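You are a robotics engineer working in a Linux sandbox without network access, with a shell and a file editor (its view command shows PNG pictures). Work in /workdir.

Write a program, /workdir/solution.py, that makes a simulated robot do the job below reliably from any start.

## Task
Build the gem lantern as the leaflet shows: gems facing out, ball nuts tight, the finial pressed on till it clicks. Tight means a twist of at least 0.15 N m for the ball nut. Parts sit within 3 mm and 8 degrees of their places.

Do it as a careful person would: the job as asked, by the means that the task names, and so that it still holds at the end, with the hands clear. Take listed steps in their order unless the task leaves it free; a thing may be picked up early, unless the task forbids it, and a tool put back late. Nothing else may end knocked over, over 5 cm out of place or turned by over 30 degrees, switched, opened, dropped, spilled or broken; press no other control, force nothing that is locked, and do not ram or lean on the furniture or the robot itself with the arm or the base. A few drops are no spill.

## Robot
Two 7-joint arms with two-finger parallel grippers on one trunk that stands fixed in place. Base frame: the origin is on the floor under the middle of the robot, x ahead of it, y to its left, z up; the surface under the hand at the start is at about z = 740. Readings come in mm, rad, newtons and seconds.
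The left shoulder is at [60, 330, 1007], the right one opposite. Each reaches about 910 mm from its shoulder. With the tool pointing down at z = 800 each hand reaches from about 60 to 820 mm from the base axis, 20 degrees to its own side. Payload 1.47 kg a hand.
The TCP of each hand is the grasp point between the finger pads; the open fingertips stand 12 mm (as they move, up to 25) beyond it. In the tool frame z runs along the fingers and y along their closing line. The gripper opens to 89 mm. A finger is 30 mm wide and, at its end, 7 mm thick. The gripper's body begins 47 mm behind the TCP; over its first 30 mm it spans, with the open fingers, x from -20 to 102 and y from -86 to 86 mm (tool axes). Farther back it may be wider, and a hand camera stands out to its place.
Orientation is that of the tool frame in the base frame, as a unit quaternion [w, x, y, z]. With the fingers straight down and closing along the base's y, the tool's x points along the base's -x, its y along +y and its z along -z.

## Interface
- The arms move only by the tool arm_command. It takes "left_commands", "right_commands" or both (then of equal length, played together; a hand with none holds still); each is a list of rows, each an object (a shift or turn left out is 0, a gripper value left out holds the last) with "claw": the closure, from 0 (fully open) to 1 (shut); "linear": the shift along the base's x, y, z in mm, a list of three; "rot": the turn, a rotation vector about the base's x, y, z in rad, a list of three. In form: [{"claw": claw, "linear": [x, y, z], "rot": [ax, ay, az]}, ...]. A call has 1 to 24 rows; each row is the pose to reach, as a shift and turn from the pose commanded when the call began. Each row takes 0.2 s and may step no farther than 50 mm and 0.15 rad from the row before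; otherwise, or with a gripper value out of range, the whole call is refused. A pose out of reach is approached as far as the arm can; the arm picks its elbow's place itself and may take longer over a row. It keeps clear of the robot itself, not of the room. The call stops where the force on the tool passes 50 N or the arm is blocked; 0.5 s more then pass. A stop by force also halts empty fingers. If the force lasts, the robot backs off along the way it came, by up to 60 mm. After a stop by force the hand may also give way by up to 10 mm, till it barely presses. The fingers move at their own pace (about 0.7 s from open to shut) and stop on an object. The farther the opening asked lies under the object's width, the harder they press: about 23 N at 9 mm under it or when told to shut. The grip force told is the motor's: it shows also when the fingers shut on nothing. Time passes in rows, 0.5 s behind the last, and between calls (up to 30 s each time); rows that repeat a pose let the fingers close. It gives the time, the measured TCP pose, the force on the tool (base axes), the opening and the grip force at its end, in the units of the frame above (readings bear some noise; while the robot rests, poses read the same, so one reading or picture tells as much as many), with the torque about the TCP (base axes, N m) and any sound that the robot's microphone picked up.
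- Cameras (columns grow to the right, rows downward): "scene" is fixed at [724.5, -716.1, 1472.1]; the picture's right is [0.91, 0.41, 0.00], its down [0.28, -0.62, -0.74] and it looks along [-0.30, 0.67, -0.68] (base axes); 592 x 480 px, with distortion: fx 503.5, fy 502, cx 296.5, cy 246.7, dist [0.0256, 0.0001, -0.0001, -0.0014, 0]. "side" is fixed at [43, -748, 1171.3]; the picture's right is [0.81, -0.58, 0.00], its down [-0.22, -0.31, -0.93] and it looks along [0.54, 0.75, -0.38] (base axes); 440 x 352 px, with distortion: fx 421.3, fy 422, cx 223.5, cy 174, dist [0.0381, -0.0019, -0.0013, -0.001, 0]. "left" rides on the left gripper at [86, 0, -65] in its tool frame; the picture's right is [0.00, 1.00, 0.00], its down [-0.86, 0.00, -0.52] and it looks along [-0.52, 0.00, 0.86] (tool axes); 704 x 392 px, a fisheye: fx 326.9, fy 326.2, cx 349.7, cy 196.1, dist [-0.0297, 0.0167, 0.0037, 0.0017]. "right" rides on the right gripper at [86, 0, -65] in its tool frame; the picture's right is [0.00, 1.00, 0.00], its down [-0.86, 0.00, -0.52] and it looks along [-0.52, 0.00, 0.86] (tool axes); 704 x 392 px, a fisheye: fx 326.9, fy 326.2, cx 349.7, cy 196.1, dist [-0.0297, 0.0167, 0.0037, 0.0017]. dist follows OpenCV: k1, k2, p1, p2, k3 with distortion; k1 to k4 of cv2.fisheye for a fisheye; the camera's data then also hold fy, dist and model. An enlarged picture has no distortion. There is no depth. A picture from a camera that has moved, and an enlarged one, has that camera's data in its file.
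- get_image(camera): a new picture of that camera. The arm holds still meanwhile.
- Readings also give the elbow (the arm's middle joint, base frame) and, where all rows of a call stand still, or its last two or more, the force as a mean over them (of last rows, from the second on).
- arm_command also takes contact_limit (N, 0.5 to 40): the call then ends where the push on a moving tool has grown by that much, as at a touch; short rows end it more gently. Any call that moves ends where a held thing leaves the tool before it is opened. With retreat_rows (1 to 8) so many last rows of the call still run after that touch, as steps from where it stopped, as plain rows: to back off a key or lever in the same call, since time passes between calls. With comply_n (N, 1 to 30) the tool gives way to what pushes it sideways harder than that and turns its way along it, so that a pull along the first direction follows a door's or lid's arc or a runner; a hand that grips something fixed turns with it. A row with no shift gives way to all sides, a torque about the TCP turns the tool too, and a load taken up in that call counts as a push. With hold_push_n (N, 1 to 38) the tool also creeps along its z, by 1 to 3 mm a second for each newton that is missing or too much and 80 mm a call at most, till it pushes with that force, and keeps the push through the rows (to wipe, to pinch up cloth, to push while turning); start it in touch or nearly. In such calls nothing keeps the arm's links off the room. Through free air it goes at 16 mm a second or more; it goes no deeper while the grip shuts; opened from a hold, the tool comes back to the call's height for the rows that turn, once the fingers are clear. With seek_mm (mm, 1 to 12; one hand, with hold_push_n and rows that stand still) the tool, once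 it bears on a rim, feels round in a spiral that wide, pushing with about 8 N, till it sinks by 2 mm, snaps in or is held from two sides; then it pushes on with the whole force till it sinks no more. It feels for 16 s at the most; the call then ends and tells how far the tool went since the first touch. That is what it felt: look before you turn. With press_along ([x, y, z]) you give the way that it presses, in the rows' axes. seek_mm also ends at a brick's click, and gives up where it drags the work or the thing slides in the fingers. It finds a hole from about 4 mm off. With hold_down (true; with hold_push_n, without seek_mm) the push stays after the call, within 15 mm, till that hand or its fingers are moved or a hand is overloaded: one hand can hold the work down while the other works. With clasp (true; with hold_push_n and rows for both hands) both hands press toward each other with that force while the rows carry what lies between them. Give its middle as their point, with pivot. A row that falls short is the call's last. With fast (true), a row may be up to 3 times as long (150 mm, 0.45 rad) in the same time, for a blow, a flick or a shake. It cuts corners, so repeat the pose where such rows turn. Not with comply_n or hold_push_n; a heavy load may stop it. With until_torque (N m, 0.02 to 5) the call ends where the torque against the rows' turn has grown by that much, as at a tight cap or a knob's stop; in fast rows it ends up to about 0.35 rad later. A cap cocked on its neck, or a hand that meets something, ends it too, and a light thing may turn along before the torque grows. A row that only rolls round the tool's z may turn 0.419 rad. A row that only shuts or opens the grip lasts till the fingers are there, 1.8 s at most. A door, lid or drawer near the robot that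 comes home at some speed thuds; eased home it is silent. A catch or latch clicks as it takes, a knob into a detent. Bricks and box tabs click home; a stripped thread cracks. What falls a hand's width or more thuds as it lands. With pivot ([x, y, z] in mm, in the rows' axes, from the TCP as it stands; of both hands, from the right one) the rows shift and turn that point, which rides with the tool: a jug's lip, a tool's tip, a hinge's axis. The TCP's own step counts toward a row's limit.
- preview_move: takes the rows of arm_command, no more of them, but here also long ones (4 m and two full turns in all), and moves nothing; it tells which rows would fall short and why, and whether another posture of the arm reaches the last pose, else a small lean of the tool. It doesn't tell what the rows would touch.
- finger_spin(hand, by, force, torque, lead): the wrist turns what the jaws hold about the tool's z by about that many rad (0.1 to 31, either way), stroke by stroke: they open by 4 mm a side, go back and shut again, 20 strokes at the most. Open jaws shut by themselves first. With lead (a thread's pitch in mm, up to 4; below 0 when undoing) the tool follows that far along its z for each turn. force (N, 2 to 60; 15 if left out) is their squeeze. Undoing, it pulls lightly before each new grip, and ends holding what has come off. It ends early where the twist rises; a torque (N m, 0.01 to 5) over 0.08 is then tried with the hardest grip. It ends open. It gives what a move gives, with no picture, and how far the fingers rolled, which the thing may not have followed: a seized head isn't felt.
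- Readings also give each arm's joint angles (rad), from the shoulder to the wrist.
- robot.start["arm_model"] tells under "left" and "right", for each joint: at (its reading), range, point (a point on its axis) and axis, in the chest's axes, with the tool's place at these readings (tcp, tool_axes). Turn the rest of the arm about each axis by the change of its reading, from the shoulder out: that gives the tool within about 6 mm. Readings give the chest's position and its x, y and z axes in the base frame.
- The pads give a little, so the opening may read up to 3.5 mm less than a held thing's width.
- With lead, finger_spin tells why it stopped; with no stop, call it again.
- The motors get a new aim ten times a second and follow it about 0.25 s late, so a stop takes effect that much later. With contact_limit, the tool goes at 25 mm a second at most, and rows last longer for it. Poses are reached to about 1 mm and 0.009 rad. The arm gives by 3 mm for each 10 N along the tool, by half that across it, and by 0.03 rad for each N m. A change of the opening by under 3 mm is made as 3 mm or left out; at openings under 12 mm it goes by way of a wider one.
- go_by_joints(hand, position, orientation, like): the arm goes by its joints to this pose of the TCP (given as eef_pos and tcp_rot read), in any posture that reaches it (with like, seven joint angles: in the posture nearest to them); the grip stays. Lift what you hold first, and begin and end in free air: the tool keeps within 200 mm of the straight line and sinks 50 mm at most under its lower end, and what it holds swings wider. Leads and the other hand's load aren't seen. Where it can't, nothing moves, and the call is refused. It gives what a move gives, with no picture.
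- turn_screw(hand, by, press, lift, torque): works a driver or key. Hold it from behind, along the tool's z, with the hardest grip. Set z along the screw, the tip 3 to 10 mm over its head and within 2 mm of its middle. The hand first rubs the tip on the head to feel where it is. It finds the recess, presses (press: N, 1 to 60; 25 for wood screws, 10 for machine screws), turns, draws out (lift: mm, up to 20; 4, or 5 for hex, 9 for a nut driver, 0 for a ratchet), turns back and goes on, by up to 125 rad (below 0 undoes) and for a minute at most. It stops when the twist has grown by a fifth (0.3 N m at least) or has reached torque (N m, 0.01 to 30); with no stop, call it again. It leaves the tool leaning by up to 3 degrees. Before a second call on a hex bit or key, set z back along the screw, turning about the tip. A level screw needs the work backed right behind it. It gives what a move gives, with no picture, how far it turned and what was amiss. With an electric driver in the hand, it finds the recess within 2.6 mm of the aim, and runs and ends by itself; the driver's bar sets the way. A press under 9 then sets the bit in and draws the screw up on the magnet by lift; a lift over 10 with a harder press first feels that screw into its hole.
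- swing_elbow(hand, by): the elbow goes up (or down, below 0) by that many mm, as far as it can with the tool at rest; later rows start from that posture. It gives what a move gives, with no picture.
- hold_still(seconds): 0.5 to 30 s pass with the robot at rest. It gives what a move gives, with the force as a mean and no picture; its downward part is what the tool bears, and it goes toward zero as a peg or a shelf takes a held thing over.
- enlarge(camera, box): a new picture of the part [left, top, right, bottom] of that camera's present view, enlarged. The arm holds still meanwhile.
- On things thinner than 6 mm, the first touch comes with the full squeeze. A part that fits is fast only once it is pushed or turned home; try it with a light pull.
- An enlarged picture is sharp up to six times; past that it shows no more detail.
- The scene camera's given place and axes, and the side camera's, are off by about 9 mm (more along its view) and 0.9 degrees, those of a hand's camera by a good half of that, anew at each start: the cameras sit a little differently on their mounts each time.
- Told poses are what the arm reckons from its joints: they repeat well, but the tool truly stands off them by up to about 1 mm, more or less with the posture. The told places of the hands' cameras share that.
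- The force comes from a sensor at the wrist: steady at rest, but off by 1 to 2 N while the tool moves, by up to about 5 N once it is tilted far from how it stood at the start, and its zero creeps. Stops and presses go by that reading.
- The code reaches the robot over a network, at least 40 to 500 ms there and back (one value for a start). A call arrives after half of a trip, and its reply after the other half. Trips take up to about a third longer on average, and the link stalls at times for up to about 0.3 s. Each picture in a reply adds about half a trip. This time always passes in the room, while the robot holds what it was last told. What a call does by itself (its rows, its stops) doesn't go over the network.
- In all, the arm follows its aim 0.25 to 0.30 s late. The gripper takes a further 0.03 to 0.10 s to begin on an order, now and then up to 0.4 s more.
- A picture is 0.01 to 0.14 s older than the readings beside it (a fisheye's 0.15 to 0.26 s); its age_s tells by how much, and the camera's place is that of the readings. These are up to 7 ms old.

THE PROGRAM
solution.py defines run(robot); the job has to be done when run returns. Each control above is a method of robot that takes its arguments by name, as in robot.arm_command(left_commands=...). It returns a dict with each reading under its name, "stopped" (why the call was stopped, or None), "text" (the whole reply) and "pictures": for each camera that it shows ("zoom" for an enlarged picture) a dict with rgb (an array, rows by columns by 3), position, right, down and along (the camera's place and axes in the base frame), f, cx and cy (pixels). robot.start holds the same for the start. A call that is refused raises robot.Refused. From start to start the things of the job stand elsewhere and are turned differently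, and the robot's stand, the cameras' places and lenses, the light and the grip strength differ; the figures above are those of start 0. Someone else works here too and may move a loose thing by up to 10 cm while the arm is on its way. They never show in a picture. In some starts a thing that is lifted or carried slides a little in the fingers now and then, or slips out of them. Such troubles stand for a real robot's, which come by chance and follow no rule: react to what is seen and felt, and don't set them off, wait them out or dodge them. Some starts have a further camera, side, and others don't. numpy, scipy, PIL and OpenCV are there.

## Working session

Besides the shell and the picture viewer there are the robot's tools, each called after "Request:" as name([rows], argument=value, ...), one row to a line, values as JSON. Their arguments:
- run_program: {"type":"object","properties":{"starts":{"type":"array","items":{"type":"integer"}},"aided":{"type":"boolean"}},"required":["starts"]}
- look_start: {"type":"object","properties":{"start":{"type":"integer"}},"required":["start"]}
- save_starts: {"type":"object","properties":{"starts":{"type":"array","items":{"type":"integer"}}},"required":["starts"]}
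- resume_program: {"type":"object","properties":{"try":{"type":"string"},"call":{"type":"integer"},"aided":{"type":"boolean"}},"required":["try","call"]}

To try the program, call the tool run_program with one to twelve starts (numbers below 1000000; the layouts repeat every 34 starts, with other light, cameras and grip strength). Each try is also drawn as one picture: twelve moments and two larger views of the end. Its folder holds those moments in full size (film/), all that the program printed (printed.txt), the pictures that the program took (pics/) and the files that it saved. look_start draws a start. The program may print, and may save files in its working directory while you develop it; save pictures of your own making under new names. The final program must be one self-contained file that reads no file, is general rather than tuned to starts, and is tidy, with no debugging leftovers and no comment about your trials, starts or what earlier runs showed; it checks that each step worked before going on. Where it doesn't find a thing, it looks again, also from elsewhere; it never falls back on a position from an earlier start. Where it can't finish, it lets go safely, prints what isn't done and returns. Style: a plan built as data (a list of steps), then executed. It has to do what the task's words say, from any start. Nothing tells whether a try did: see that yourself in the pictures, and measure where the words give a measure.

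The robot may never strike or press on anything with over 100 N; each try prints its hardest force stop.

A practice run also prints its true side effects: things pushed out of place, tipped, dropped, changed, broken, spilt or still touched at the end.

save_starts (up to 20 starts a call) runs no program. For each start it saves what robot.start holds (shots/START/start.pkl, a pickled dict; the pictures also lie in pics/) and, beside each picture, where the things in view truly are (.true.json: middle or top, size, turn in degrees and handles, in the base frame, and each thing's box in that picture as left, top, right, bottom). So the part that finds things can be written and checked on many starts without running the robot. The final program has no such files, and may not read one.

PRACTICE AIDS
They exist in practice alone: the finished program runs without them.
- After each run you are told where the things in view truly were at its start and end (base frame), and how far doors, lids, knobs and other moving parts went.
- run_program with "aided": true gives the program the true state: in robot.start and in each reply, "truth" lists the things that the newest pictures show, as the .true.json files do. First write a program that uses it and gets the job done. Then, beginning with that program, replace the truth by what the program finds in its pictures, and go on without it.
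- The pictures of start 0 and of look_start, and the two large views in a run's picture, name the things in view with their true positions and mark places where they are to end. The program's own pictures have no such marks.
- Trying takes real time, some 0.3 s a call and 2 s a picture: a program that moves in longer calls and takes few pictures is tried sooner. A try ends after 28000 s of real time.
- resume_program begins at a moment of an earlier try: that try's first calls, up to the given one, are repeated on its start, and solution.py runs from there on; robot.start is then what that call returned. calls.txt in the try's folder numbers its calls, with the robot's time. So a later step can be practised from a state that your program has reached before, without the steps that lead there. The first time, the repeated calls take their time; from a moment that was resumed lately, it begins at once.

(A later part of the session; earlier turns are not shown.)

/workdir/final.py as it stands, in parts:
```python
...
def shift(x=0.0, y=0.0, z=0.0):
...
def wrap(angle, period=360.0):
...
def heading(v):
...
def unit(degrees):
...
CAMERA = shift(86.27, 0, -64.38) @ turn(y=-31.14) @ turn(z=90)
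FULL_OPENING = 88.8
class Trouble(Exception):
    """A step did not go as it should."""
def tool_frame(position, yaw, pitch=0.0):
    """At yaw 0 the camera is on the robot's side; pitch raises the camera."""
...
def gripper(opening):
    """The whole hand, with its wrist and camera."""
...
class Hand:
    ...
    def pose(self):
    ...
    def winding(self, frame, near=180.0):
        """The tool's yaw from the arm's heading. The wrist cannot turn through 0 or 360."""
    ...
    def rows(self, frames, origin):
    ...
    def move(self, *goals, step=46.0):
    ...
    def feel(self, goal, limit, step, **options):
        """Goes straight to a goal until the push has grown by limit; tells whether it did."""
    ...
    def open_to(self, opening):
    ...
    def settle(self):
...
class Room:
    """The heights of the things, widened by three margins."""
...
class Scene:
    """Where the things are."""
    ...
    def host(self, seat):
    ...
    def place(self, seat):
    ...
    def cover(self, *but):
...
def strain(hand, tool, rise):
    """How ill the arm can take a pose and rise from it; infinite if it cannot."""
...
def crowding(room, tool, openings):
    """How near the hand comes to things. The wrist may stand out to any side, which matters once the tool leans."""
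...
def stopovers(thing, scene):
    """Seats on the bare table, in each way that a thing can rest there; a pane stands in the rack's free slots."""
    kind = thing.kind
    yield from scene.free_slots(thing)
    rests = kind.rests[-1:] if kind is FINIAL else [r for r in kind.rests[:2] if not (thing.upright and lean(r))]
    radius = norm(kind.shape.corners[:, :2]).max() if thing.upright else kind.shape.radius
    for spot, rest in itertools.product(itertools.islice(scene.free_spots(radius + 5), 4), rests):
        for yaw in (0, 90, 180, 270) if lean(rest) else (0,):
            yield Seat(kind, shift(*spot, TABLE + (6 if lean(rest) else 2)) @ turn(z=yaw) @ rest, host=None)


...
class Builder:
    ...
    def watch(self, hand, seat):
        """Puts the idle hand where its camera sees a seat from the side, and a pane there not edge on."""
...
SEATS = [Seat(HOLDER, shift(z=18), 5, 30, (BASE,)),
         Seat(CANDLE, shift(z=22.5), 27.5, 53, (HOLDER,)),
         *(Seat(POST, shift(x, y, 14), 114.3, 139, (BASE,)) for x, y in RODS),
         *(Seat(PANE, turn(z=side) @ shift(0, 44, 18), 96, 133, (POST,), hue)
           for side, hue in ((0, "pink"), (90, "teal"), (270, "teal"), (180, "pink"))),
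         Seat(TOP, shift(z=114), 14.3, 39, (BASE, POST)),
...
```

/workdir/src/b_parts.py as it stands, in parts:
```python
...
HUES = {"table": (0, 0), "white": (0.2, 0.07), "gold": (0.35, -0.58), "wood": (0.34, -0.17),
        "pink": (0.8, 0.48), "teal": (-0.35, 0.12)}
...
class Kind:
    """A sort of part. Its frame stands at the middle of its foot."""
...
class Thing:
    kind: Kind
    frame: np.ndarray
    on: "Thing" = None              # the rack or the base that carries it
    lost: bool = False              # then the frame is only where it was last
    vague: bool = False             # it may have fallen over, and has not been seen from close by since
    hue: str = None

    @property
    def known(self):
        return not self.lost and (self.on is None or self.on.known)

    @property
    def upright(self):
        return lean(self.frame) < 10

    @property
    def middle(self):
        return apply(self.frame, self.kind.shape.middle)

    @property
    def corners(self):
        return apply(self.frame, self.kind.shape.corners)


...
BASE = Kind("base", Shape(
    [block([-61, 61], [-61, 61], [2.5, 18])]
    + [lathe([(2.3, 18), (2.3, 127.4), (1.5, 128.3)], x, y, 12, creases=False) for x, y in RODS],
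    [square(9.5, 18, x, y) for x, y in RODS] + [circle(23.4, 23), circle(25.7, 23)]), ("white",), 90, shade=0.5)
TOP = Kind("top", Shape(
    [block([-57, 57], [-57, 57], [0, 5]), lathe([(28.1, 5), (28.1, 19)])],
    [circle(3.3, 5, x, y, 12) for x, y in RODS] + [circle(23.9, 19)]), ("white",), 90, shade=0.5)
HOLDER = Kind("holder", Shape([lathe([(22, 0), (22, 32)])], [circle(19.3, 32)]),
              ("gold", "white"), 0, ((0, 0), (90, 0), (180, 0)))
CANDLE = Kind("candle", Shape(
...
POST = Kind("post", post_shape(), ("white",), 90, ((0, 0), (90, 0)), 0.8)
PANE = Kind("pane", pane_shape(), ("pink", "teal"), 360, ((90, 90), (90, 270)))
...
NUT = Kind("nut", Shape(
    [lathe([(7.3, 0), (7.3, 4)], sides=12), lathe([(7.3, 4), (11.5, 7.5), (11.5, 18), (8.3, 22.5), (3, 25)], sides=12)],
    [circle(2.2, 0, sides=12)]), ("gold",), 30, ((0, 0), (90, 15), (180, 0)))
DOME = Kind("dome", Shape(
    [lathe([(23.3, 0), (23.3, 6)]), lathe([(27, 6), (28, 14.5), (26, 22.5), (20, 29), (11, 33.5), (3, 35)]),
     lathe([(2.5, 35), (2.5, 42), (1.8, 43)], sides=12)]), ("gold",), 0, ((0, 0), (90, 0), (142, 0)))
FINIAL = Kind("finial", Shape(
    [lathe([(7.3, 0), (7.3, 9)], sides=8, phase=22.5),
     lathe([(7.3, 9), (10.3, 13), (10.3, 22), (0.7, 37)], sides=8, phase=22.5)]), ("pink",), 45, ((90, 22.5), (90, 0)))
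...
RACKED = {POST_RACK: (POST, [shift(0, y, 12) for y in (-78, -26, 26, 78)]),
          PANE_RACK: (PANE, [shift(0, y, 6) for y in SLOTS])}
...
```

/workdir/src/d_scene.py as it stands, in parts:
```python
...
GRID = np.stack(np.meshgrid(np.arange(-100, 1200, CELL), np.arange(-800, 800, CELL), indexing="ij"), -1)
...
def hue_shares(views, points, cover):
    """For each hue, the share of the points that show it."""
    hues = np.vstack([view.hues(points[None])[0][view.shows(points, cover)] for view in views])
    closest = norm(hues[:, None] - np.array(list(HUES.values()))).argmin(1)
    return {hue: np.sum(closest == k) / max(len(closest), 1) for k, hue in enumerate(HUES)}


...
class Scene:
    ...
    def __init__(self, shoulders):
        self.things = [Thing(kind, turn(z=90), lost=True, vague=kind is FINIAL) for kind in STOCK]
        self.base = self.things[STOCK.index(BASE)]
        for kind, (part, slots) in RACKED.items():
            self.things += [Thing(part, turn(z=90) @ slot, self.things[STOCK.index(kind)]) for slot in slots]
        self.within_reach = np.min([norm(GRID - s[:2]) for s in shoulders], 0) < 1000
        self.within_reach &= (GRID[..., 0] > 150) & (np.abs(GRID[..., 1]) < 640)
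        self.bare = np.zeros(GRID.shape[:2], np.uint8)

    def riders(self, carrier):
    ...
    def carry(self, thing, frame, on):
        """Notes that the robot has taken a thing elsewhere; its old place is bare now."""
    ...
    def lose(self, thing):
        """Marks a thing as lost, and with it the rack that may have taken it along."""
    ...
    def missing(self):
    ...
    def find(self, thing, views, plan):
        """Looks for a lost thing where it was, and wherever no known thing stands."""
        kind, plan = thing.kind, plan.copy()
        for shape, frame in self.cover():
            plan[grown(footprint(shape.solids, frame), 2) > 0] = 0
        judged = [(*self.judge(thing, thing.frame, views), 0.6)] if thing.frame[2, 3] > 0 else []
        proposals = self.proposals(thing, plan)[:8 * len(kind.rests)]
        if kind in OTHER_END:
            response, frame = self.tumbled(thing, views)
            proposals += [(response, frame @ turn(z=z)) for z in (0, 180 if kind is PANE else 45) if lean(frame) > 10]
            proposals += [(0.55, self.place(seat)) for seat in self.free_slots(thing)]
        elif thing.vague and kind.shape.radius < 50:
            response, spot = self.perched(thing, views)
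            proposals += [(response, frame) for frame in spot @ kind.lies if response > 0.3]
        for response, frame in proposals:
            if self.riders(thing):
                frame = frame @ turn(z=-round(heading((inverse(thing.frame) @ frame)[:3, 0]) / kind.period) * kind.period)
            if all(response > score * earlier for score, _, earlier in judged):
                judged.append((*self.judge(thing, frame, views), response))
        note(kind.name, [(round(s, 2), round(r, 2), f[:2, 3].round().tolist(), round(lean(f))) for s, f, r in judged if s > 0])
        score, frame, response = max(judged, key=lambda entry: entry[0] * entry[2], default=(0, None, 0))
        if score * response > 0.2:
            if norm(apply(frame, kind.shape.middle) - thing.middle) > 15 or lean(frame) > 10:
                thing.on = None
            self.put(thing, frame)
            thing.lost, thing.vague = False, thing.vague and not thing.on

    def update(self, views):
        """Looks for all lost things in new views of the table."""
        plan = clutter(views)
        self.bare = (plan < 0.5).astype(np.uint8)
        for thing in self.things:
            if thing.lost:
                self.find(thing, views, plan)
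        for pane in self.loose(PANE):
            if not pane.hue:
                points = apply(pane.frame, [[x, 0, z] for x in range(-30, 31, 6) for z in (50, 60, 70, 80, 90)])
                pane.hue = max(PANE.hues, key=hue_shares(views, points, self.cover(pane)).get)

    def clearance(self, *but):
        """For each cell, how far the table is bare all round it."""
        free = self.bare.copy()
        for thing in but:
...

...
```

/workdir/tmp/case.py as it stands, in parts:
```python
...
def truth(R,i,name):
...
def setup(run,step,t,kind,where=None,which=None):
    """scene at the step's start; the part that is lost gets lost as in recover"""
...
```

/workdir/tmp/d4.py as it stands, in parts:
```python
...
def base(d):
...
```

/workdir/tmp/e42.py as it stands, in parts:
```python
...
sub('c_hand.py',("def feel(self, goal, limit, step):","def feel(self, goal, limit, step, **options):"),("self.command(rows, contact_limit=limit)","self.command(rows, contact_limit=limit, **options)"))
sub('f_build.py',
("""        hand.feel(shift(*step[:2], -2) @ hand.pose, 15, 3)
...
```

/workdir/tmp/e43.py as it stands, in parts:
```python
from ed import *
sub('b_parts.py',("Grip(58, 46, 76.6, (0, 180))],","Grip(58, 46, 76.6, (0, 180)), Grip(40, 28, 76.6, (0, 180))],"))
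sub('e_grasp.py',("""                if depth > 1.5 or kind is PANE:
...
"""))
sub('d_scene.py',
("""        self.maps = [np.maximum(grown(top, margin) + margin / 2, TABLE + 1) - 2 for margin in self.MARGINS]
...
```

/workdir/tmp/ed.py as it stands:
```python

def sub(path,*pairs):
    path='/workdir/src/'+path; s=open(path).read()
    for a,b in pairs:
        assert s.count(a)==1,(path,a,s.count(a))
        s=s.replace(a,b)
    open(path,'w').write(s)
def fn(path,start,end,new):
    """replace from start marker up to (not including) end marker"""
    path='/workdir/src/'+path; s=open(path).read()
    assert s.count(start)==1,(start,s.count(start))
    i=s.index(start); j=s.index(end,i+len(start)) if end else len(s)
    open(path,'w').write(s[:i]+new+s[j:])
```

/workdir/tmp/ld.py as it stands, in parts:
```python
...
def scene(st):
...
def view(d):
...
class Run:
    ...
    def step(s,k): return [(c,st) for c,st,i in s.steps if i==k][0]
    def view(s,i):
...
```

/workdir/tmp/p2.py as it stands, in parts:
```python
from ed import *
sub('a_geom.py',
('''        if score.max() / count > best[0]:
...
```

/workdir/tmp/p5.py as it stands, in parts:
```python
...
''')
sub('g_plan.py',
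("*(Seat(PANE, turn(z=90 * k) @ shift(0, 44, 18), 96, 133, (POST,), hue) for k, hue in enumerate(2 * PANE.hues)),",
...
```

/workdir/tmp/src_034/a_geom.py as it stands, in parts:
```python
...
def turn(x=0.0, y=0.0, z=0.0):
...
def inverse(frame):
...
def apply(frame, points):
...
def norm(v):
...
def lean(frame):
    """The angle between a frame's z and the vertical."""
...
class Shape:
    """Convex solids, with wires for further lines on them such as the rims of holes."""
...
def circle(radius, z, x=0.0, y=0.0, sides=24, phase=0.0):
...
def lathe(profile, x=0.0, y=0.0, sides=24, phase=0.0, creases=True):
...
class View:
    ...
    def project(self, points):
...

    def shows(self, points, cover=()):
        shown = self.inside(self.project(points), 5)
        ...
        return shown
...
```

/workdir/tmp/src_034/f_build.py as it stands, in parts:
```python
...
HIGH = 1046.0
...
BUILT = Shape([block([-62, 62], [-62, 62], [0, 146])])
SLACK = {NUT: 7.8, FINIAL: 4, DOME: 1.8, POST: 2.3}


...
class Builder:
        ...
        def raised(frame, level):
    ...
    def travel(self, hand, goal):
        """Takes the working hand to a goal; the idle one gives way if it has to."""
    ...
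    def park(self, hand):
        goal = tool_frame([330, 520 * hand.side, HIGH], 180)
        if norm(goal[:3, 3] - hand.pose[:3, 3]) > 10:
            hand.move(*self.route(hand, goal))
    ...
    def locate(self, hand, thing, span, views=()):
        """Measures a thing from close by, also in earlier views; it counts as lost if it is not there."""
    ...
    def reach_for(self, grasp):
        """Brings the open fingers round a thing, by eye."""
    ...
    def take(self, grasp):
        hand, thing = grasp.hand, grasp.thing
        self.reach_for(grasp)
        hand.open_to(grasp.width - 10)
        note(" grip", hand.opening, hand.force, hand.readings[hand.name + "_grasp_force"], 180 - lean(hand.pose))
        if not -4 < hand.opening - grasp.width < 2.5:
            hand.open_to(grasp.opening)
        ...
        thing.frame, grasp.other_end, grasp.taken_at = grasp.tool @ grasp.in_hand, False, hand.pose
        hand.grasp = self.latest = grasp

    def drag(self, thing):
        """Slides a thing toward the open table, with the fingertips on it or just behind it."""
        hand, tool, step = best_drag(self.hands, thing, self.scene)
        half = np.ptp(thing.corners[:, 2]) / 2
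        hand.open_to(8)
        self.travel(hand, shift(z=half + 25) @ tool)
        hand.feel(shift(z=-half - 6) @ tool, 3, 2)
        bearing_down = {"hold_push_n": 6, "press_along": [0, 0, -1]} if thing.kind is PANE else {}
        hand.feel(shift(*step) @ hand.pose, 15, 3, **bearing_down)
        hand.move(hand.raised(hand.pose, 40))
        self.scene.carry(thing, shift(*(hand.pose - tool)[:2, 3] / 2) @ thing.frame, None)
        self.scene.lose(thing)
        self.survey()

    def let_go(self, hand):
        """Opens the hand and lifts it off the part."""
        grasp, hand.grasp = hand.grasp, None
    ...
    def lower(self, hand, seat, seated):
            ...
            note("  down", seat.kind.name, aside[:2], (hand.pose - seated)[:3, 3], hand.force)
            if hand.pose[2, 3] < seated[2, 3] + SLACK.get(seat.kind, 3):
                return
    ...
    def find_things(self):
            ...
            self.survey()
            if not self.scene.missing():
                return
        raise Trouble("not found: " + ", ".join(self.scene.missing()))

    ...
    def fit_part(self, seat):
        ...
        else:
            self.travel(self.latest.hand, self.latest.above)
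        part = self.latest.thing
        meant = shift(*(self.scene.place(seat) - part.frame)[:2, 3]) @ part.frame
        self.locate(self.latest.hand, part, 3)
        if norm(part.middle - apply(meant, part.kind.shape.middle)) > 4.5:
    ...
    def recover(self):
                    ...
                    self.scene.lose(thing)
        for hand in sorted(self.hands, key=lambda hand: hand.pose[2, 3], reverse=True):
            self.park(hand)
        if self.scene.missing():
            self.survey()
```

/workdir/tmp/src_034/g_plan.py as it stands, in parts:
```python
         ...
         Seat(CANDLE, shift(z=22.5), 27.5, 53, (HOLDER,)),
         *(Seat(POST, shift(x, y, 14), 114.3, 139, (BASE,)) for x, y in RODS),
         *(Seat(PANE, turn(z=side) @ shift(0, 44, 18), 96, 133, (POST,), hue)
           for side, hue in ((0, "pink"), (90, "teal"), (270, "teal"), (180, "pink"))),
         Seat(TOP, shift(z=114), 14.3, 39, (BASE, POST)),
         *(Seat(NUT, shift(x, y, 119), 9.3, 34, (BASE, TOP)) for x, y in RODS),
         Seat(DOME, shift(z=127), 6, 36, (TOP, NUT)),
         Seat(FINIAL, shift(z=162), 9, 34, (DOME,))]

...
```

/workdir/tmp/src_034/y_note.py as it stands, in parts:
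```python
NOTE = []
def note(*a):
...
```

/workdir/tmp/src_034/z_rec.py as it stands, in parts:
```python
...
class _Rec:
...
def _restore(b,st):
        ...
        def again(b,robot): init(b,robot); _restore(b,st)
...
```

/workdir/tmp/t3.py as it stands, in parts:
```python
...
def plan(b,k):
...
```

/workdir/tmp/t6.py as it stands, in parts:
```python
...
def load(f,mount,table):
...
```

```bash
cd /workdir; python3 - <<'E'
import pickle,glob,numpy as np,collections
from scipy.spatial.transform import Rotation as R
D=collections.defaultdict(list)
for f in sorted(glob.glob('runs/03[0-5]_*/rec.pkl')):
    L=pickle.load(open(f,'rb'))
    for i,(n,kw,r) in enumerate(L[:-3]):
        if n!='arm_command' or isinstance(r,str): continue
        h='left' if 'left_commands' in kw else 'right'; rows=kw[h+'_commands']
        if 'claw' in rows[0] and len(rows)==1 and r[h+'_grasp_force']>10 and r[h+'_gripper_width']>3:
            nx=[x for x in L[i+1:i+6] if x[0]=='arm_command' and h+'_commands' in x[1] and not isinstance(x[2],str)]
            if not nx: continue
            q=nx[0][2]; dz=q[h+'_ft_force'][2]-r[h+'_ft_force'][2]
            M=R.from_quat(np.roll(r[h+'_tcp_rot'],-1)).as_matrix(); w=r[h+'_gripper_width']
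            k='pane' if w<8 else 'post' if 15<w<19 else 'other'
            D[k].append((dz,f.split('/')[1],r['t'],round(np.degrees(np.arcsin(M[2,1])),1),q[h+'_gripper_width'],q['text'].partition('heard:')[2][:8]))
for k,v in D.items():
    a=np.array([x[0] for x in v]); print(k,len(v),np.percentile(a,[1,5,50,95,99]).round(2))
    if k!='other': print([x for x in v if x[0]<-1.1 or x[5].strip()][:14])
print(np.percentile([abs(x[3]) for x in D['pane']],[5,25,50,75,95,99]))
E
grep -v '^drag' runs/035_start321/notes.txt | awk '/STEP 13/{exit} /STEP 11/{p=1} p' | grep -v 'down pane \[.*0.[1-9].*\] \[.*\] \[\|down pane \[.*1\.[1-9].*\] \[.*\] \[' | cut -c1-170 | head -30
```

```text
other 530 [-7.56 -4.12 -0.5   3.75  4.6 ]
post 219 [-1.84 -0.9  -0.4  -0.1   0.2 ]
[(-0.19999999999999998, '032_start240', 823.9, np.float64(-0.0), 28.5, ' thud'), (-2.6, '032_start262', 595.8, np.float64(0.1), 18.0, ''), (0.0, '033_start241', 129.5, np.float64(-0.5), 7.3, ' thud\nst'), (-4.3999999999999995, '033_start241', 471.6, np.float64(-0.4), 18.2, ''), (-2.0, '035_start324', 363.1, np.float64(0.0), 18.2, '')]
pane 235 [-1.   -0.9  -0.4   0.    0.37]
[(0.1, '030_start198', 945.2, np.float64(-3.2), 0.0, ' thud\nst'), (0.0, '032_start243', 564.7, np.float64(-2.4), 16.0, ' thud'), (-0.6000000000000001, '032_start247', 469.8, np.float64(2.2), 15.8, ' thud, t'), (-0.7, '032_start258', 722.0, np.float64(-2.6), 16.0, ' thud'), (0.0, '033_start259', 396.4, np.float64(2.2), 16.0, ' thud'), (-2.2, '035_start306', 1414.4, np.float64(-4.1), 5.6, ''), (0.39999999999999997, '035_start309', 1147.7, np.float64(1.3), 0.0, ' thud\nst')]
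[1.37  2.    2.3   2.6   3.7   3.966]
STEP 11 334 fit_part 126
plan pane 2.79 ('left', 6, 0) None
see pane left [648.45 343.03 746.11] [ 1.4  -0.25  0.11] 2.54 0.87 d046
 gems True 0.43
see pane left [647.98 343.02 745.8 ] [-0.47 -0.01 -0.32] 2.21 0.93 d047
 grip 5.7 [-0.2 -0.7  0.1] 26.6 2.11
 align [ 0.27  0.07  0.39  0.02  0.03  0.   -0.23 -0.2  -1.01 -0.12  0.22  0.    0.78 -2.26 -0.27] [0.9  0.91 0.77 0.75] d048
 close [ 0.07  0.31  0.62  0.    0.   -0.12  0.09 -0.   -0.01 -0.01 -0.07  0.    0.84 -0.44 -1.28] [0.94 1.   0.88 0.87] d049
  down pane [0. 0.] [0.06 0.11 0.59] [-1.  -0.5  3.2]
see pane left [650.27 204.47 757.48] [-0.82 -0.74 -0.17] 0.8 0.93 d050
STEP 12 370 fit_part 139
plan pane 2.72 ('left', 6, 0) None
see pane left [694.84 348.32 746.1 ] [ 0.16 -0.88  0.1 ] 2.31 0.89 d051
 gems True 0.28
see pane left [695.08 348.67 745.31] [ 0.24  0.35 -0.79] 2.42 0.91 d052
 grip 5.7 [ 0.2 -0.5  0.1] 26.8 2.43
 align [ 0.12  0.75  0.9   0.05 -0.02  0.04 11.85  0.21  1.39 -0.19  0.74  0.    0.91 -1.51  0.43] [0.75 0.77 0.81 0.77] d053
 align [-0.33 -0.08  0.77 -0.04 -0.01  0.06 -3.5   0.01  0.3  -0.04  0.7   0.    0.57 -1.65  0.34] [0.72 0.76 0.72 0.75] d054
 close [ 0.21 -0.28  0.75  0.    0.    0.04 -0.02  0.06  0.18  0.05 -0.03  0.    0.58 -1.94  0.55] [0.74 0.87 0.87 0.87] d055
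  lead met -1.5 6 [ 0.1 -0.7  2.6]
  down pane [0. 0.] [  0.14  -0.63 105.93] [-0.2 -0.2  2.1]
TROUBLE 758.5 the pane did not go in
plan pane 2.41 ('left', 6, 1) None
 align [ 0.32  0.06  0.49 -0.01 -0.03  0.   -1.66  0.03 -0.85 -0.1  -0.44  0.    1.25 -1.64  0.16] [0.76 0.72 0.77 0.78] d056
 close [-0.07 -0.39  0.54  0.    0.    0.03 -0.06  0.01  0.04  0.06  0.    0.    0.97 -2.05  0.34] [0.79 0.87 0.86 0.86] d057
  lead met -1.5 6 [ 0.1 -0.8  0.4]
  down pane [0. 0.] [  0.17  -0.77 106.72] [-0.4  0.   2.9]
TROUBLE 800.5 the pane did not go in
top [((0.98), 0.6, [510.0, -43.0], 0), ((0.98), (0.83), [510.0, -43.0], 0)]
dome [((0.92), 0.6, [415.0, -207.0], 0), ((0.28), (0.71), [408.0, -210.0], 90), ((0.46), (0.69), [428.0, -212.0], 142), ((0.92), (0.68), [415.0, -207.0], 0)]
```

```bash
cd /workdir; python3 - <<'E'
import pickle
for run,t in (('032_start262',595.8),('033_start241',471.6),('035_start324',363.1)):
  L=pickle.load(open(f'runs/{run}/rec.pkl','rb')); print(run)
  for i,(n,kw,r) in enumerate(L):
    if isinstance(r,dict) and t-.1<r.get('t',0)<t+25 and n=='arm_command':
        h='left' if 'left_commands' in kw else 'right'
        print(' ',i,h,{k:(len(v) if isinstance(v,list) else v) for k,v in kw.items()},r['t'],r[h+'_eef_pos'],r[h+'_tcp_rot'],r[h+'_ft_force'],(r.get('stopped') or '')[:40],r[h+'_gripper_width'])
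E
grep -v '^drag' runs/035_start321/notes.txt | awk '/TROUBLE 800/{p=1} /STEP 13/{exit} p' | grep -v '^nut\|^top\|^dome\|^finial' | cut -c1-170; python3 mont.py tmp/m.jpg 1 1300 runs/035_start321/d055.jpg runs/035_start321/d059.jpg
```

```text
032_start262
  309 left {'left_commands': 1} 595.8 [711.6, 294.4, 839.1] [0.001, 0.991, -0.131, 0.0] [0.8, 0.4, 2.7]  18.0
  310 left {'left_commands': 16} 600.3 [636.7, 16.2, 979.4] [0.0, 0.993, 0.114, -0.001] [0.9, 0.1, 0.1]  18.0
  314 left {'left_commands': 1} 605.5 [636.7, 16.2, 979.9] [0.0, 0.995, 0.104, -0.001] [1.0, 0.3, -0.2]  18.0
  315 left {'left_commands': 5, 'contact_limit': 4} 607.2 [635.7, 15.4, 963.1] [0.005, 0.994, 0.107, 0.002] [0.7, -0.2, 0.2]  18.0
  319 left {'left_commands': 3, 'contact_limit': 5} 611.4 [636.5, 15.5, 959.0] [0.004, 0.995, 0.103, -0.002] [0.8, 0.1, 0.0]  18.0
  320 left {'left_commands': 3, 'contact_limit': 5} 612.8 [635.7, 15.1, 955.8] [0.0, 0.994, 0.107, -0.002] [0.8, 0.2, -0.1]  18.0
  321 left {'left_commands': 8, 'contact_limit': 5} 615.1 [636.1, 15.8, 950.1] [0.0, 0.994, 0.107, -0.002] [0.9, 0.0, -0.1]  18.0
  322 left {'left_commands': 24, 'contact_limit': 5} 620.7 [635.8, 15.3, 855.7] [0.004, 0.995, 0.103, -0.002] [1.1, 0.6, -0.3]  18.0
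033_start241
  247 left {'left_commands': 1} 471.6 [459.7, 373.3, 781.2] [0.165, 0.826, -0.326, 0.43] [-1.3, 1.3, 4.6]  18.2
  248 left {'left_commands': 22} 477.5 [420.8, 0.6, 848.0] [-0.215, 0.679, -0.67, -0.206] [-0.3, 0.1, 0.2]  18.2
  249 left {'left_commands': 2} 478.7 [420.7, -2.2, 847.0] [-0.214, 0.678, -0.671, -0.21] [-0.5, 0.1, -0.2]  18.2
  250 left {'left_commands': 20, 'contact_limit': 3} 482.4 [420.1, -3.1, 827.6] [-0.216, 0.673, -0.673, -0.216] [0.2, 0.2, 1.1] stopped in row 15 (left hand): the force 18.2
  251 left {'left_commands': 1} 483.6 [420.0, -3.1, 827.6] [0.215, -0.674, 0.674, 0.215] [0.1, 0.1, 0.6]  30.4
  252 left {'left_commands': 3} 484.9 [419.9, -2.3, 898.0] [0.216, -0.673, 0.674, 0.214] [-0.7, 0.0, 0.3]  30.4
  253 left {'left_commands': 1} 487.2 [419.8, -2.4, 897.5] [0.215, -0.674, 0.674, 0.215] [-0.4, 0.2, 0.4]  88.8
  255 left {'left_commands': 22} 494.4 [335.3, 488.5, 1045.9] [-0.019, 0.999, -0.048, 0.001] [0.2, 0.4, 0.5]  88.8
  256 left {'left_commands': 4} 495.9 [329.9, 519.7, 1045.8] [0.002, 1.0, -0.002, 0.0] [0.0, 0.3, 0.4]  88.8
035_start324
  188 left {'left_commands': 1} 363.1 [668.9, 469.9, 838.5] [0.0, 1.0, -0.028, 0.0] [-0.3, 0.0, 2.1]  18.2
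  189 left {'left_commands': 21} 368.6 [501.6, 61.4, 979.0] [-0.001, 0.833, 0.553, 0.0] [0.4, 0.6, 0.1]  18.2
  193 left {'left_commands': 1} 374.0 [501.1, 61.4, 979.7] [-0.001, 0.839, 0.545, 0.0] [0.1, 0.3, 0.1]  18.2
  194 left {'left_commands': 5, 'contact_limit': 4} 375.7 [501.4, 60.0, 962.6] [-0.006, 0.841, 0.541, 0.004] [0.2, 0.3, 0.4]  18.2
  198 left {'left_commands': 3, 'contact_limit': 5} 379.8 [501.3, 61.3, 958.2] [-0.005, 0.839, 0.545, 0.0] [0.1, 0.3, 0.3]  18.2
  199 left {'left_commands': 3, 'contact_limit': 5} 381.2 [500.9, 61.4, 956.0] [0.0, 0.839, 0.545, 0.001] [0.2, 0.4, 0.3]  18.2
  200 left {'left_commands': 9, 'contact_limit': 5} 383.8 [501.7, 60.2, 950.1] [-0.005, 0.839, 0.545, 0.005] [0.2, 0.3, 0.2]  18.2
TROUBLE 800.5 the pane did not go in
plan pane 2.39 ('left', 6, 1) None
 align [-0.12 -0.06  0.33  0.07 -0.04  0.05 -7.39 -0.12 -3.11 -0.01 -0.63  0.    0.12 -0.94 -0.91] [0.94 0.99 0.78 0.85] d058
 align [ 0.24  0.17  0.66  0.12 -0.08 -0.06 -0.12 -0.03 -0.43  0.03  0.02  0.    0.3  -0.66 -0.75] [0.94 0.97 0.78 0.85] d059
 close [-0.06 -0.38  0.34  0.    0.   -0.03 -0.06 -0.04 -0.13 -0.02 -0.15  0.    0.33 -0.7  -1.  ] [0.94 0.98 0.93 0.91] d060
  down pane [0. 0.] [-0.12 -1.    1.74] [-1.9 -3.6  2.1]
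see pane left [686.78 155.15 757.59] [-0.18  0.12 -0.05] 0.19 0.97 d061
```

View /workdir/tmp/m.jpg

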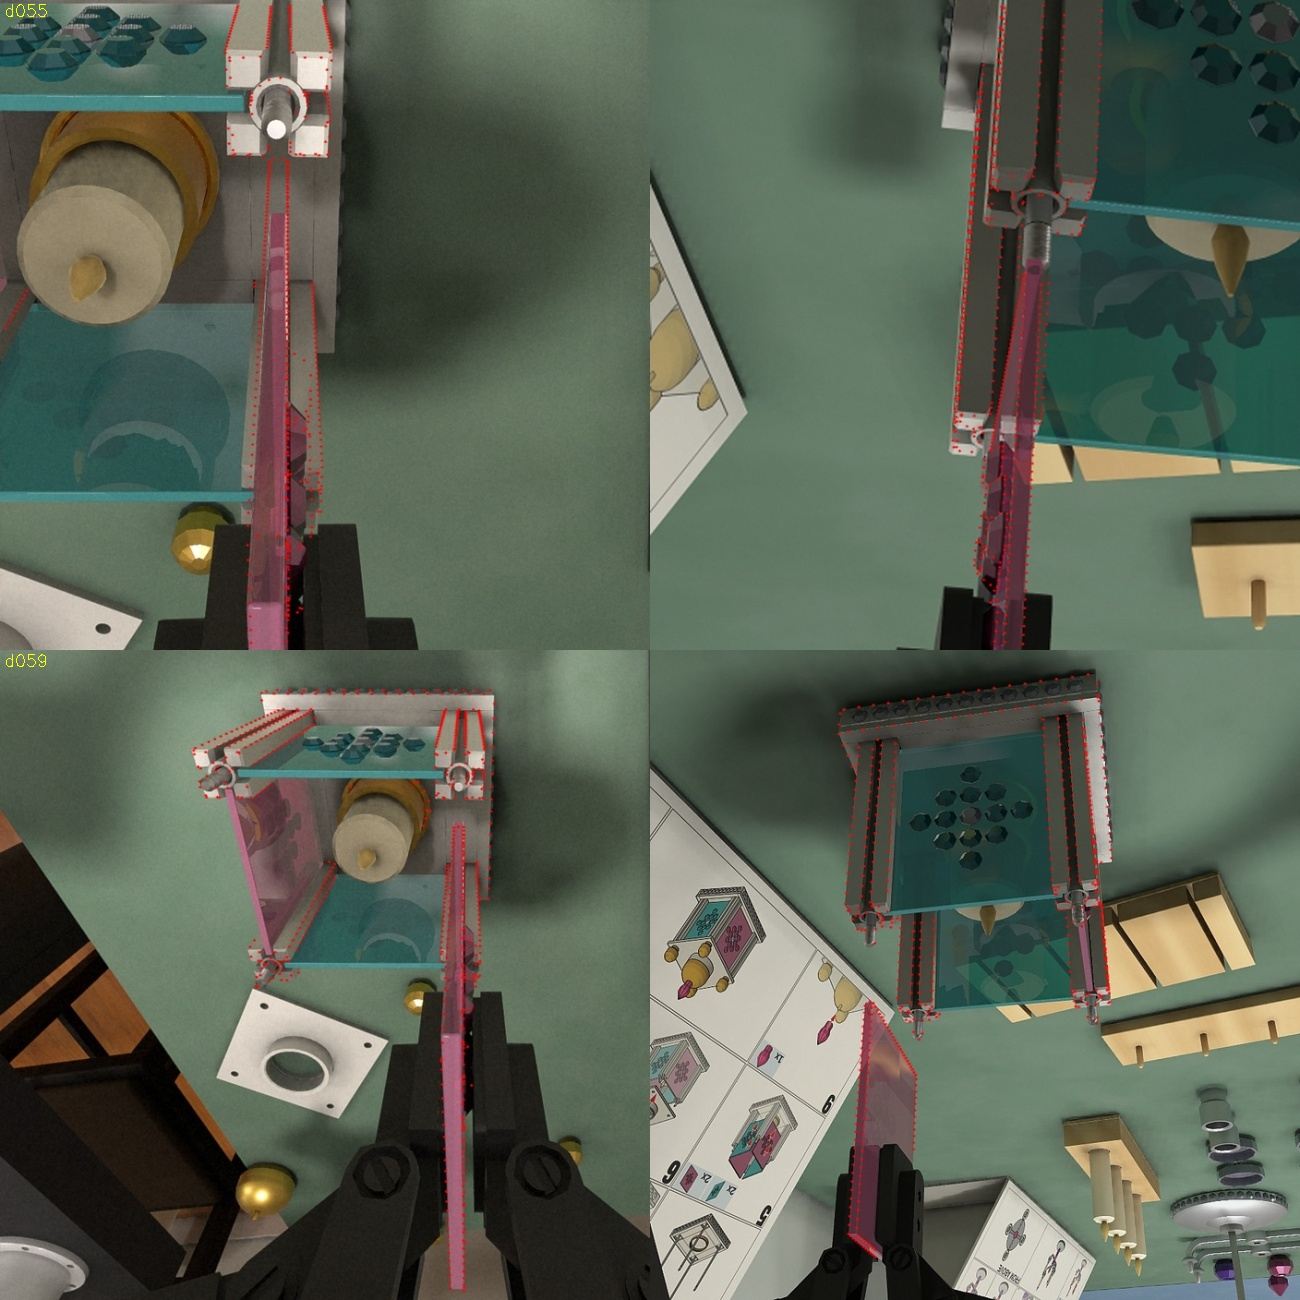

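```bash
cd /workdir/tmp; cat > t1.py <<'E'
from case import *
import itertools
R=Run('035_start321'); c,st=R.step(12); start=R.log[0][2]
class Rob: pass
Rob.start={**start,'pictures':{c:dict(p,rgb=np.zeros(p['rgb'],np.uint8)) for c,p in start['pictures'].items()}}
b=S.Builder(Rob()); S._restore(b,st); sc=b.scene
for i in range(c,c+25):
    n,kw,r=R.log[i]
    if n=='arm_command': print(i,list(kw)[0],r['left_eef_pos'],r['right_eef_pos'])
seat=S.SEATS[9]; hand=b.hands[1]; place=sc.place(seat); host=sc.base.frame; room=S.Room(sc.cover())
print(place[:3,3],S.heading(place[:3,0]))
for bearing, distance in itertools.product(hand.side * np.arange(60, 141, 10), (350, 390)):
    eye = host[:3, 3] + distance * S.unit(bearing) + [0, 0, 330]
    tool = S.tool_frame(eye, bearing + 180, -28) @ S.shift(*-S.CAMERA[:3, 3])
    slant = abs(S.wrap(bearing - S.heading(host[:3, 0]), 90))
    print(bearing,distance,tool[:3,3].round(),round(S.strain(hand,tool,0),1),S.crowding(room,tool,[88.8]),round(abs(S.wrap(S.heading((tool - place)[:3, 3]) - S.heading(place[:3, 0]), 180))),round(abs(S.wrap(S.heading(eye - place[:3, 3]) - S.heading(place[:3, 0]), 180))),round(slant))
E
python3 t1.py
```

```text
371 left_commands [651.2, 206.5, 902.7] [643.3, -80.8, 1053.7]
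372 left_commands [609.5, 338.2, 915.6] [643.3, -80.8, 1053.6]
375 left_commands [692.5, 349.2, 891.0] [643.4, -81.0, 1053.7]
378 left_commands [690.7, 347.2, 877.0] [643.3, -80.9, 1053.7]
379 left_commands [690.0, 347.6, 827.5] [643.3, -80.9, 1053.7]
382 left_commands [690.0, 348.6, 823.3] [643.4, -80.8, 1053.6]
383 left_commands [690.3, 348.4, 823.6] [643.3, -80.9, 1053.6]
384 left_commands [689.6, 246.5, 969.2] [643.4, -80.9, 1053.6]
385 left_commands [688.4, 154.0, 969.6] [643.3, -80.9, 1053.6]
389 left_commands [686.4, 142.2, 971.6] [643.4, -80.7, 1053.6]
393 left_commands [686.7, 146.1, 971.1] [643.3, -80.8, 1053.6]
394 left_commands [686.7, 146.0, 944.2] [643.3, -80.8, 1053.7]
[686.73102474 154.20128928 757.64824082] -100.06425321646984
-60.0 350 [ 765.  -49. 1053.] inf 0.0 31 34 40
-60.0 390 [ 785.  -84. 1053.] inf 0.0 33 35 40
-70.0 350 [ 727.  -67. 1053.] inf 0.0 20 23 30
-70.0 390 [ 740. -105. 1053.] inf 0.0 22 24 30
-80.0 350 [ 686.  -78. 1053.] inf 0.0 10 13 20
-80.0 390 [ 693. -117. 1053.] inf 0.0 11 14 20
-90.0 350 [ 643.  -82. 1053.] 2.8 0.0 0 3 10
-90.0 390 [ 643. -122. 1053.] 2.6 0.0 1 4 10
-100.0 350 [ 601.  -78. 1053.] 2.9 0.0 10 7 0
-100.0 390 [ 594. -117. 1053.] 2.8 0.0 9 6 0
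-110.0 350 [ 560.  -67. 1053.] 3.4 0.0 20 17 10
-110.0 390 [ 546. -105. 1053.] 3.2 0.0 18 16 10
-120.0 350 [ 522.  -49. 1053.] inf 0.0 29 26 20
-120.0 390 [ 502.  -84. 1053.] inf 0.0 28 26 20
-130.0 350 [ 487.  -25. 1053.] inf 0.0 38 36 30
-130.0 390 [ 461.  -55. 1053.] inf 0.0 37 35 30
-140.0 350 [ 457.    5. 1053.] inf 0.0 47 45 40
-140.0 390 [ 426.  -20. 1053.] inf 0.0 46 45 40
```

```bash
cd /workdir/tmp; cat > e.py <<'E'
from ed import *
sub('b_parts.py',('''HOLDER = Kind("holder", Shape([lathe([(22, 0), (22, 32)])], [circle(19.3, 32)]),
              ("gold", "white"), 0, ((0, 0), (90, 0), (180, 0)))''',
'''HOLDER = Kind("holder", Shape([lathe([(22, 0), (22, 32)])], [circle(19.3, 32)]),
              ("gold",), 0, ((0, 0), (90, 0), (180, 0)))'''),
('''    hue: str = None
    host: Kind = BASE
''','''    hue: str = None
    host: Kind = BASE
    slack: float = 3.0              # it may be let go this far above its place
'''))
sub('a_geom.py',('''    def shows(self, points, cover=()):''','''    def glares(self, points):
        column, row = np.clip(self.project(points), 0, self.size - 1).astype(int).T
        return self.rgb[row, column, :2].min(1) > 245

    def shows(self, points, cover=()):'''))
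sub('d_scene.py',('''    """For each hue, the share of the points that show it."""
    hues = np.vstack([view.hues(points[None])[0][view.shows(points, cover)] for view in views])
    closest = norm(hues[:, None] - np.array(list(HUES.values()))).argmin(1)
    return {hue: np.sum(closest == k) / max(len(closest), 1) for k, hue in enumerate(HUES)}''',
'''    """For each hue, the share of the points that show it; gold may also glare."""
    shown = np.concatenate([view.shows(points, cover) for view in views])
    hues = np.vstack([view.hues(points[None])[0] for view in views])[shown]
    glare = np.concatenate([view.glares(points) for view in views])[shown]
    closest = norm(hues[:, None] - np.array(list(HUES.values()))).argmin(1)
    return {hue: np.sum((closest == k) | (glare & (hue == "gold"))) / max(len(hues), 1) for k, hue in enumerate(HUES)}'''),
('''        self.bare = np.zeros(GRID.shape[:2], np.uint8)
''','''        self.bare, self.heed = np.zeros(GRID.shape[:2], np.uint8), np.ones(GRID.shape[:2], np.float32)
'''),
('''                self.find(thing, views, plan)''','''                self.find(thing, views, plan * self.heed)'''),
('''        kind, plan = thing.kind, plan.copy()
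''','''        kind = thing.kind
'''),
('''    def clearance(self, *but):''','''    def discount_others(self):
        """What else is on the table counts for little when a thing is looked for again."""
        self.heed[self.clearance(*self.things) == 0] = 0.4

    def clearance(self, *but):'''))
sub('f_build.py',
('''SLACK = {NUT: 7.8, FINIAL: 4, DOME: 1.8, POST: 2.3}
''',''),
('SLACK.get(seat.kind, 3)','seat.slack'),
('''            if not self.scene.missing():
                return
''','''            if not self.scene.missing():
                return self.scene.discount_others()
'''),
('''        goal = tool_frame([330, 520 * hand.side, HIGH], 180)
''','''        """Takes a hand aside; what it holds stays well over the table."""
        goal = tool_frame([450 if hand.grasp else 330, 520 * hand.side, HIGH], 180)
'''),
('''        for bearing, distance in itertools.product(hand.side * np.arange(60, 141, 10), (350, 390)):
            eye = host[:3, 3] + distance * unit(bearing) + [0, 0, 330]
            tool = tool_frame(eye, bearing + 180, -28) @ shift(*-CAMERA[:3, 3])
            slant = abs(wrap(bearing - heading(host[:3, 0]), 90))
            cost = strain(hand, tool, 0) + crowding(room, tool, [FULL_OPENING]) + distance / 100
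            cost += 20 * (busy.query(apply(tool, gripper(round(FULL_OPENING)).corners))[0].min() < 70)
            cost += 5 * (seat.kind is PANE and abs(wrap(heading((tool - place)[:3, 3]) - heading(place[:3, 0]), 180)) < 22)
''','''        for bearing, distance, skew in itertools.product(hand.side * np.arange(60, 141, 10), (350, 390), (0, -20, 20)):
            eye = host[:3, 3] + distance * unit(bearing) + [0, 0, 330]
            tool = tool_frame(eye, bearing + 180 + skew, -28) @ shift(*-CAMERA[:3, 3])
            slant = abs(wrap(bearing - heading(host[:3, 0]), 90))
            cost = strain(hand, tool, 0) + crowding(room, tool, [FULL_OPENING]) + distance / 100 + abs(skew) / 15
            cost += 20 * (busy.query(apply(tool, gripper(round(FULL_OPENING)).corners))[0].min() < 70)
            if seat.kind is PANE:
                cost += max(0, 28 - abs(wrap(heading(eye - place[:3, 3]) - heading(place[:3, 0]), 180))) / 3
'''),
('''        self.reach_for(grasp)
        hand.open_to(grasp.width - 10)
''','''        self.reach_for(grasp)
        unloaded = hand.force
        hand.open_to(grasp.width - 10)
'''),
('''        hand.grasp = self.latest = grasp

''','''        hand.grasp = self.latest = grasp
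        if thing.on and thing.on.kind in RACKED:
            self.draw_out(hand, unloaded)

    def draw_out(self, hand, unloaded):
        """Lifts a part off its rack, set straight so that it does not jam, and feels that the rack stays behind."""
        grasp, part = hand.grasp, hand.grasp.thing
        straight = shift(*part.frame[:3, 3]) @ turn(z=heading(part.frame[:3, 0])) @ inverse(grasp.in_hand)
        hand.move(shift(z=1) @ straight, hand.raised(straight, 30), step=12)
        hand.settle()
        note(" weight", (unloaded - hand.force)[2])
        if (unloaded - hand.force)[2] > 1.2:
            hand.feel(straight, 4, 2)
            self.let_go(hand)
            self.scene.lose(part)
            raise Trouble(f"the {part.kind.name} is jammed in its rack")

'''),
('''        for hand in sorted(self.hands, key=lambda hand: hand.pose[2, 3], reverse=True):
            self.park(hand)
''','''        for hand in sorted(self.hands, key=lambda hand: hand.pose[2, 3], reverse=True):
            if self.attempt > 1 or not hand.grasp:
                self.park(hand)
'''))
sub('g_plan.py',
('114.3, 139, (BASE,)) for','114.3, 139, (BASE,), slack=2.3) for'),
('(POST,), hue)','(POST,), hue, slack=12)'),
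('(BASE, TOP)) for','(BASE, TOP), slack=7.8) for'),
('(TOP, NUT)),','(TOP, NUT), slack=1.8),'),
('(DOME,))]','(DOME,), slack=4)]'))
E
python3 e.py; cd ..; ./mk.sh; cd tmp; cat > t1.py <<'E'
from case import *
for args in (('034_start253',3,149.7,S.HOLDER,None,(521,166)),('034_start256',3,153.3,S.HOLDER,(479,118),(644,84)),('035_start328',3,185.2,S.HOLDER,(603,21),(512,43))):
    R,b,th,vs,idx=setup(*args)
    sc=b.scene; bare=sc.bare; first=scene(R.step(1)[1]); first.discount_others(); sc.heed=first.heed
    if args[0].endswith('328'): sc.carry(th,sc.place(S.SEATS[0]),sc.base); sc.lose(th)
    b.scene.update(vs); print(truth(R,idx[-1],'holder'),th.lost,th.middle,S.lean(th.frame),th.on and th.on.kind.name); print(S.NOTE[-1][:400])
cv2.imwrite('m.jpg',(sc.heed*255).astype(np.uint8)[::-1,::-1])
E
python3 t1.py
```

```text
[([527.0, 114.0, 756.0], -25, 0)] False [528.29 113.9  756.  ] 180.0 None
holder [((0.7), (0.93), [528.0, 114.0], 0), ((0.9), (0.93), [528.0, 114.0], 180)]
[([479.0, 119.0, 774.0], -167, 0)] False [475.63 116.76 756.  ] 0.0 None
holder [((0.48), 0.6, [476.0, 117.0], 0), ((0.45), (0.52), [477.0, 116.0], 0), ((0.36), (0.52), [469.0, 116.0], 90), ((0.31), (0.52), [471.0, 101.0], 90), ((0.35), (0.52), [480.0, 96.0], 90), ((0.33), (0.52), [493.0, 105.0], 90), ((0.33), (0.52), [501.0, 117.0], 90), ((0.32), (0.52), [490.0, 128.0], 90), ((0.4), (0.52), [481.0, 128.0], 90), ((0.32), (0.52), [467.0, 125.0], 90), ((0.5), (0.52), [48
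None False [599.33  20.16 774.  ] 0.0 base
holder [((0.42), 0.6, [599.0, 20.0], 0), ((0.3), 0.55, [603.0, 26.0], 0), ((0.2), 0.55, [591.0, 28.0], 90), ((0.18), 0.55, [594.0, 13.0], 90), ((0.27), 0.55, [609.0, 13.0], 90), ((0.24), 0.55, [621.0, 17.0], 90), ((0.2), 0.55, [617.0, 25.0], 90), ((0.17), 0.55, [617.0, 37.0], 90), ((0.24), 0.55, [604.0, 41.0], 90), ((0.22), 0.55, [597.0, 37.0], 90), ((0.32), 0.55, [605.0, 27.0], 180)]
```

```bash
cd /workdir/tmp; cat > e.py <<'E'
from ed import *
sub('f_build.py',('''            self.travel(self.latest.hand, self.latest.above)
        part = self.latest.thing
''','''            self.travel(self.latest.hand, self.latest.above)
            self.locate(self.latest.hand, self.latest.thing, 8)
        part = self.latest.thing
'''))
E
python3 e.py; cd ..; ./mk.sh; cd tmp; cat > reg.py <<'E'
from cases import *
for run in sys.argv[1:]:
    R=Run(run); c,st=R.step(1); old=scene(st)
    looks=[i for i in R.looks if i<c]; vs=[R.view(i) for i in looks]; vs=[v for v in vs if v.size[0]>600 and v.f<500][-12:]
    sc=S.Scene([np.array([60,330,1007.]),np.array([60,-330,1007.])]); S.NOTE.clear(); sc.update(vs)
    d=[min(np.linalg.norm(t.middle-o.middle) for o in old.things if o.kind is t.kind) for t in sc.things]
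    print(run,len(vs),sc.missing(),np.round(max(d),1),[n[:60] for n in S.NOTE if n.startswith('holder')],flush=True)
E
(python3 reg.py 035_start306 035_start309 035_start312 035_start328 035_start321 > r1.txt &  python3 reg.py 035_start315 035_start318 035_start324 035_start331 035_start337 > r2.txt; wait); cat r1.txt r2.txt
```

```text
035_start306 12 [] 1.8 ['holder [((0.69), (0.97), [675.0, -74.0], 0)]']
035_start309 12 [] 2.1 ['holder [((0.8), (0.95), [392.0, -129.0], 0)]']
035_start312 12 [] 0.0 ['holder [((0.84), (0.96), [733.0, 147.0], 0)]']
035_start328 12 [] 0.0 ['holder [((0.86), (0.94), [514.0, 42.0], 0)]']
035_start321 12 [] 0.0 ['holder [((0.82), (0.94), [520.0, 166.0], 0)]']
035_start315 12 [] 0.4 ['holder [((0.87), (0.97), [632.0, 49.0], 0)]']
035_start318 12 [] 0.0 ['holder [((0.81), (0.96), [592.0, 63.0], 0)]']
035_start324 12 [] 0.0 ['holder [((0.81), (0.98), [642.0, 85.0], 0)]']
035_start331 12 [] 0.0 ['holder [((0.88), (0.94), [688.0, 127.0], 0)]']
035_start337 12 [] 1.7 ['holder [((0.69), (0.96), [761.0, -71.0], 0)]']
```

```bash
cd /workdir/tmp; cat > t1.py <<'E'
from case import *
import collections
out=[];seen=set()
for d in sorted(glob.glob('/workdir/runs/03[015]_*')):
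    lay=int(d.split('start')[1])%34
    if lay in seen: continue
    try: R=Run(d.split('/')[-1]); c,st=R.step(9)
    except Exception: continue
    seen.add(lay); start=R.log[0][2]
    class Rob: pass
    Rob.start={**start,'pictures':{c:dict(p,rgb=np.zeros(p['rgb'],np.uint8)) for c,p in start['pictures'].items()}}
    b=S.Builder(Rob()); S._restore(b,st); sc=b.scene; row=[]
    for seat in S.SEATS[6:10]:
        place=sc.place(seat); L,Rh=b.hands
        p=(place@S.shift(0,0,210))[:3,3]; L.readings['left_eef_pos']=p.tolist()
        got=[]; b.route=lambda h,t:[t]; Rh.move=lambda t:got.append(t); Rh.open_to=lambda w:0
        b.watch(Rh,seat); t=got[0]; eye=(t@S.CAMERA)[:3,3]; bearing=S.heading(eye-sc.base.frame[:3,3])
        row.append((round(bearing),round(S.wrap(S.heading(-t[:3,0])-bearing-180)),round(abs(S.wrap(S.heading(eye-place[:3,3])-S.heading(place[:3,0]),180))),round(Rh.winding(t))))
    print(lay,row)
E
python3 t1.py
```

```text
15 [(-80, 0, 27, 77), (-90, 0, 78, 66), (-90, 0, 81, 66), (-120, 20, 26, 44)]
16 [(-90, 0, 29, 66), (-90, 0, 65, 66), (-90, 0, 70, 66), (-80, 0, 26, 77)]
17 [(-100, 0, 65, 57), (-110, 0, 32, 43), (-100, 0, 34, 57), (-100, 0, 58, 57)]
19 [(-100, 0, 70, 52), (-110, 0, 26, 39), (-100, 0, 28, 52), (-100, 0, 65, 52)]
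20 [(-100, 0, 63, 57), (-100, 0, 24, 57), (-100, 0, 36, 57), (-100, 0, 55, 57)]
21 [(-100, 0, 78, 52), (-120, 20, 27, 41), (-110, 0, 29, 39), (-100, 0, 75, 52)]
23 [(-100, 0, 65, 67), (-110, 0, 32, 55), (-100, 0, 34, 67), (-100, 0, 58, 67)]
24 [(-100, 0, 70, 65), (-110, 0, 26, 52), (-100, 0, 29, 65), (-100, 0, 64, 65)]
26 [(-100, 0, 32, 68), (-100, 0, 61, 68), (-100, 0, 67, 68), (-90, 0, 29, 80)]
27 [(-70, 0, 29, 97), (-100, 0, 81, 64), (-100, 0, 83, 64), (-120, 0, 34, 38)]
28 [(-80, 0, 66, 73), (-90, 0, 30, 61), (-80, 0, 33, 73), (-80, 0, 60, 73)]
30 [(-100, 0, 37, 53), (-100, 0, 55, 53), (-100, 0, 62, 53), (-90, 0, 35, 65)]
31 [(-100, 0, 65, 62), (-110, 0, 32, 48), (-100, 0, 34, 62), (-100, 0, 58, 62)]
32 [(-90, 0, 59, 76), (-90, 0, 28, 76), (-90, 0, 40, 76), (-90, 0, 51, 76)]
33 [(-90, 0, 66, 75), (-100, 0, 31, 64), (-90, 0, 33, 75), (-90, 0, 59, 75)]
0 [(-90, 0, 30, 70), (-90, 0, 63, 70), (-90, 0, 69, 70), (-80, 0, 27, 81)]
1 [(-100, 0, 78, 54), (-120, 20, 27, 44), (-110, 0, 30, 41), (-100, 0, 75, 54)]
2 [(-90, 0, 65, 74), (-100, 0, 32, 63), (-90, 0, 34, 74), (-90, 0, 58, 74)]
6 [(-70, 0, 31, 94), (-80, 0, 73, 83), (-80, 0, 77, 83), (-120, 0, 32, 34)]
13 [(-100, 0, 42, 60), (-100, 0, 49, 60), (-100, 0, 58, 60), (-100, 0, 30, 60)]
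25 [(-70, 0, 30, 89), (-80, 0, 75, 79), (-80, 0, 78, 79), (-120, 20, 33, 43)]
3 [(-130, 20, 29, 35), (-100, 0, 84, 60), (-100, 0, 86, 60), (-120, 0, 31, 33)]
9 [(-90, 0, 35, 67), (-90, 0, 57, 67), (-90, 0, 64, 67), (-80, 0, 33, 78)]
12 [(-90, 0, 62, 60), (-100, 0, 36, 46), (-90, 0, 37, 60), (-90, 0, 54, 60)]
18 [(-90, 0, 29, 64), (-90, 0, 64, 64), (-90, 0, 70, 64), (-80, 0, 27, 76)]
```

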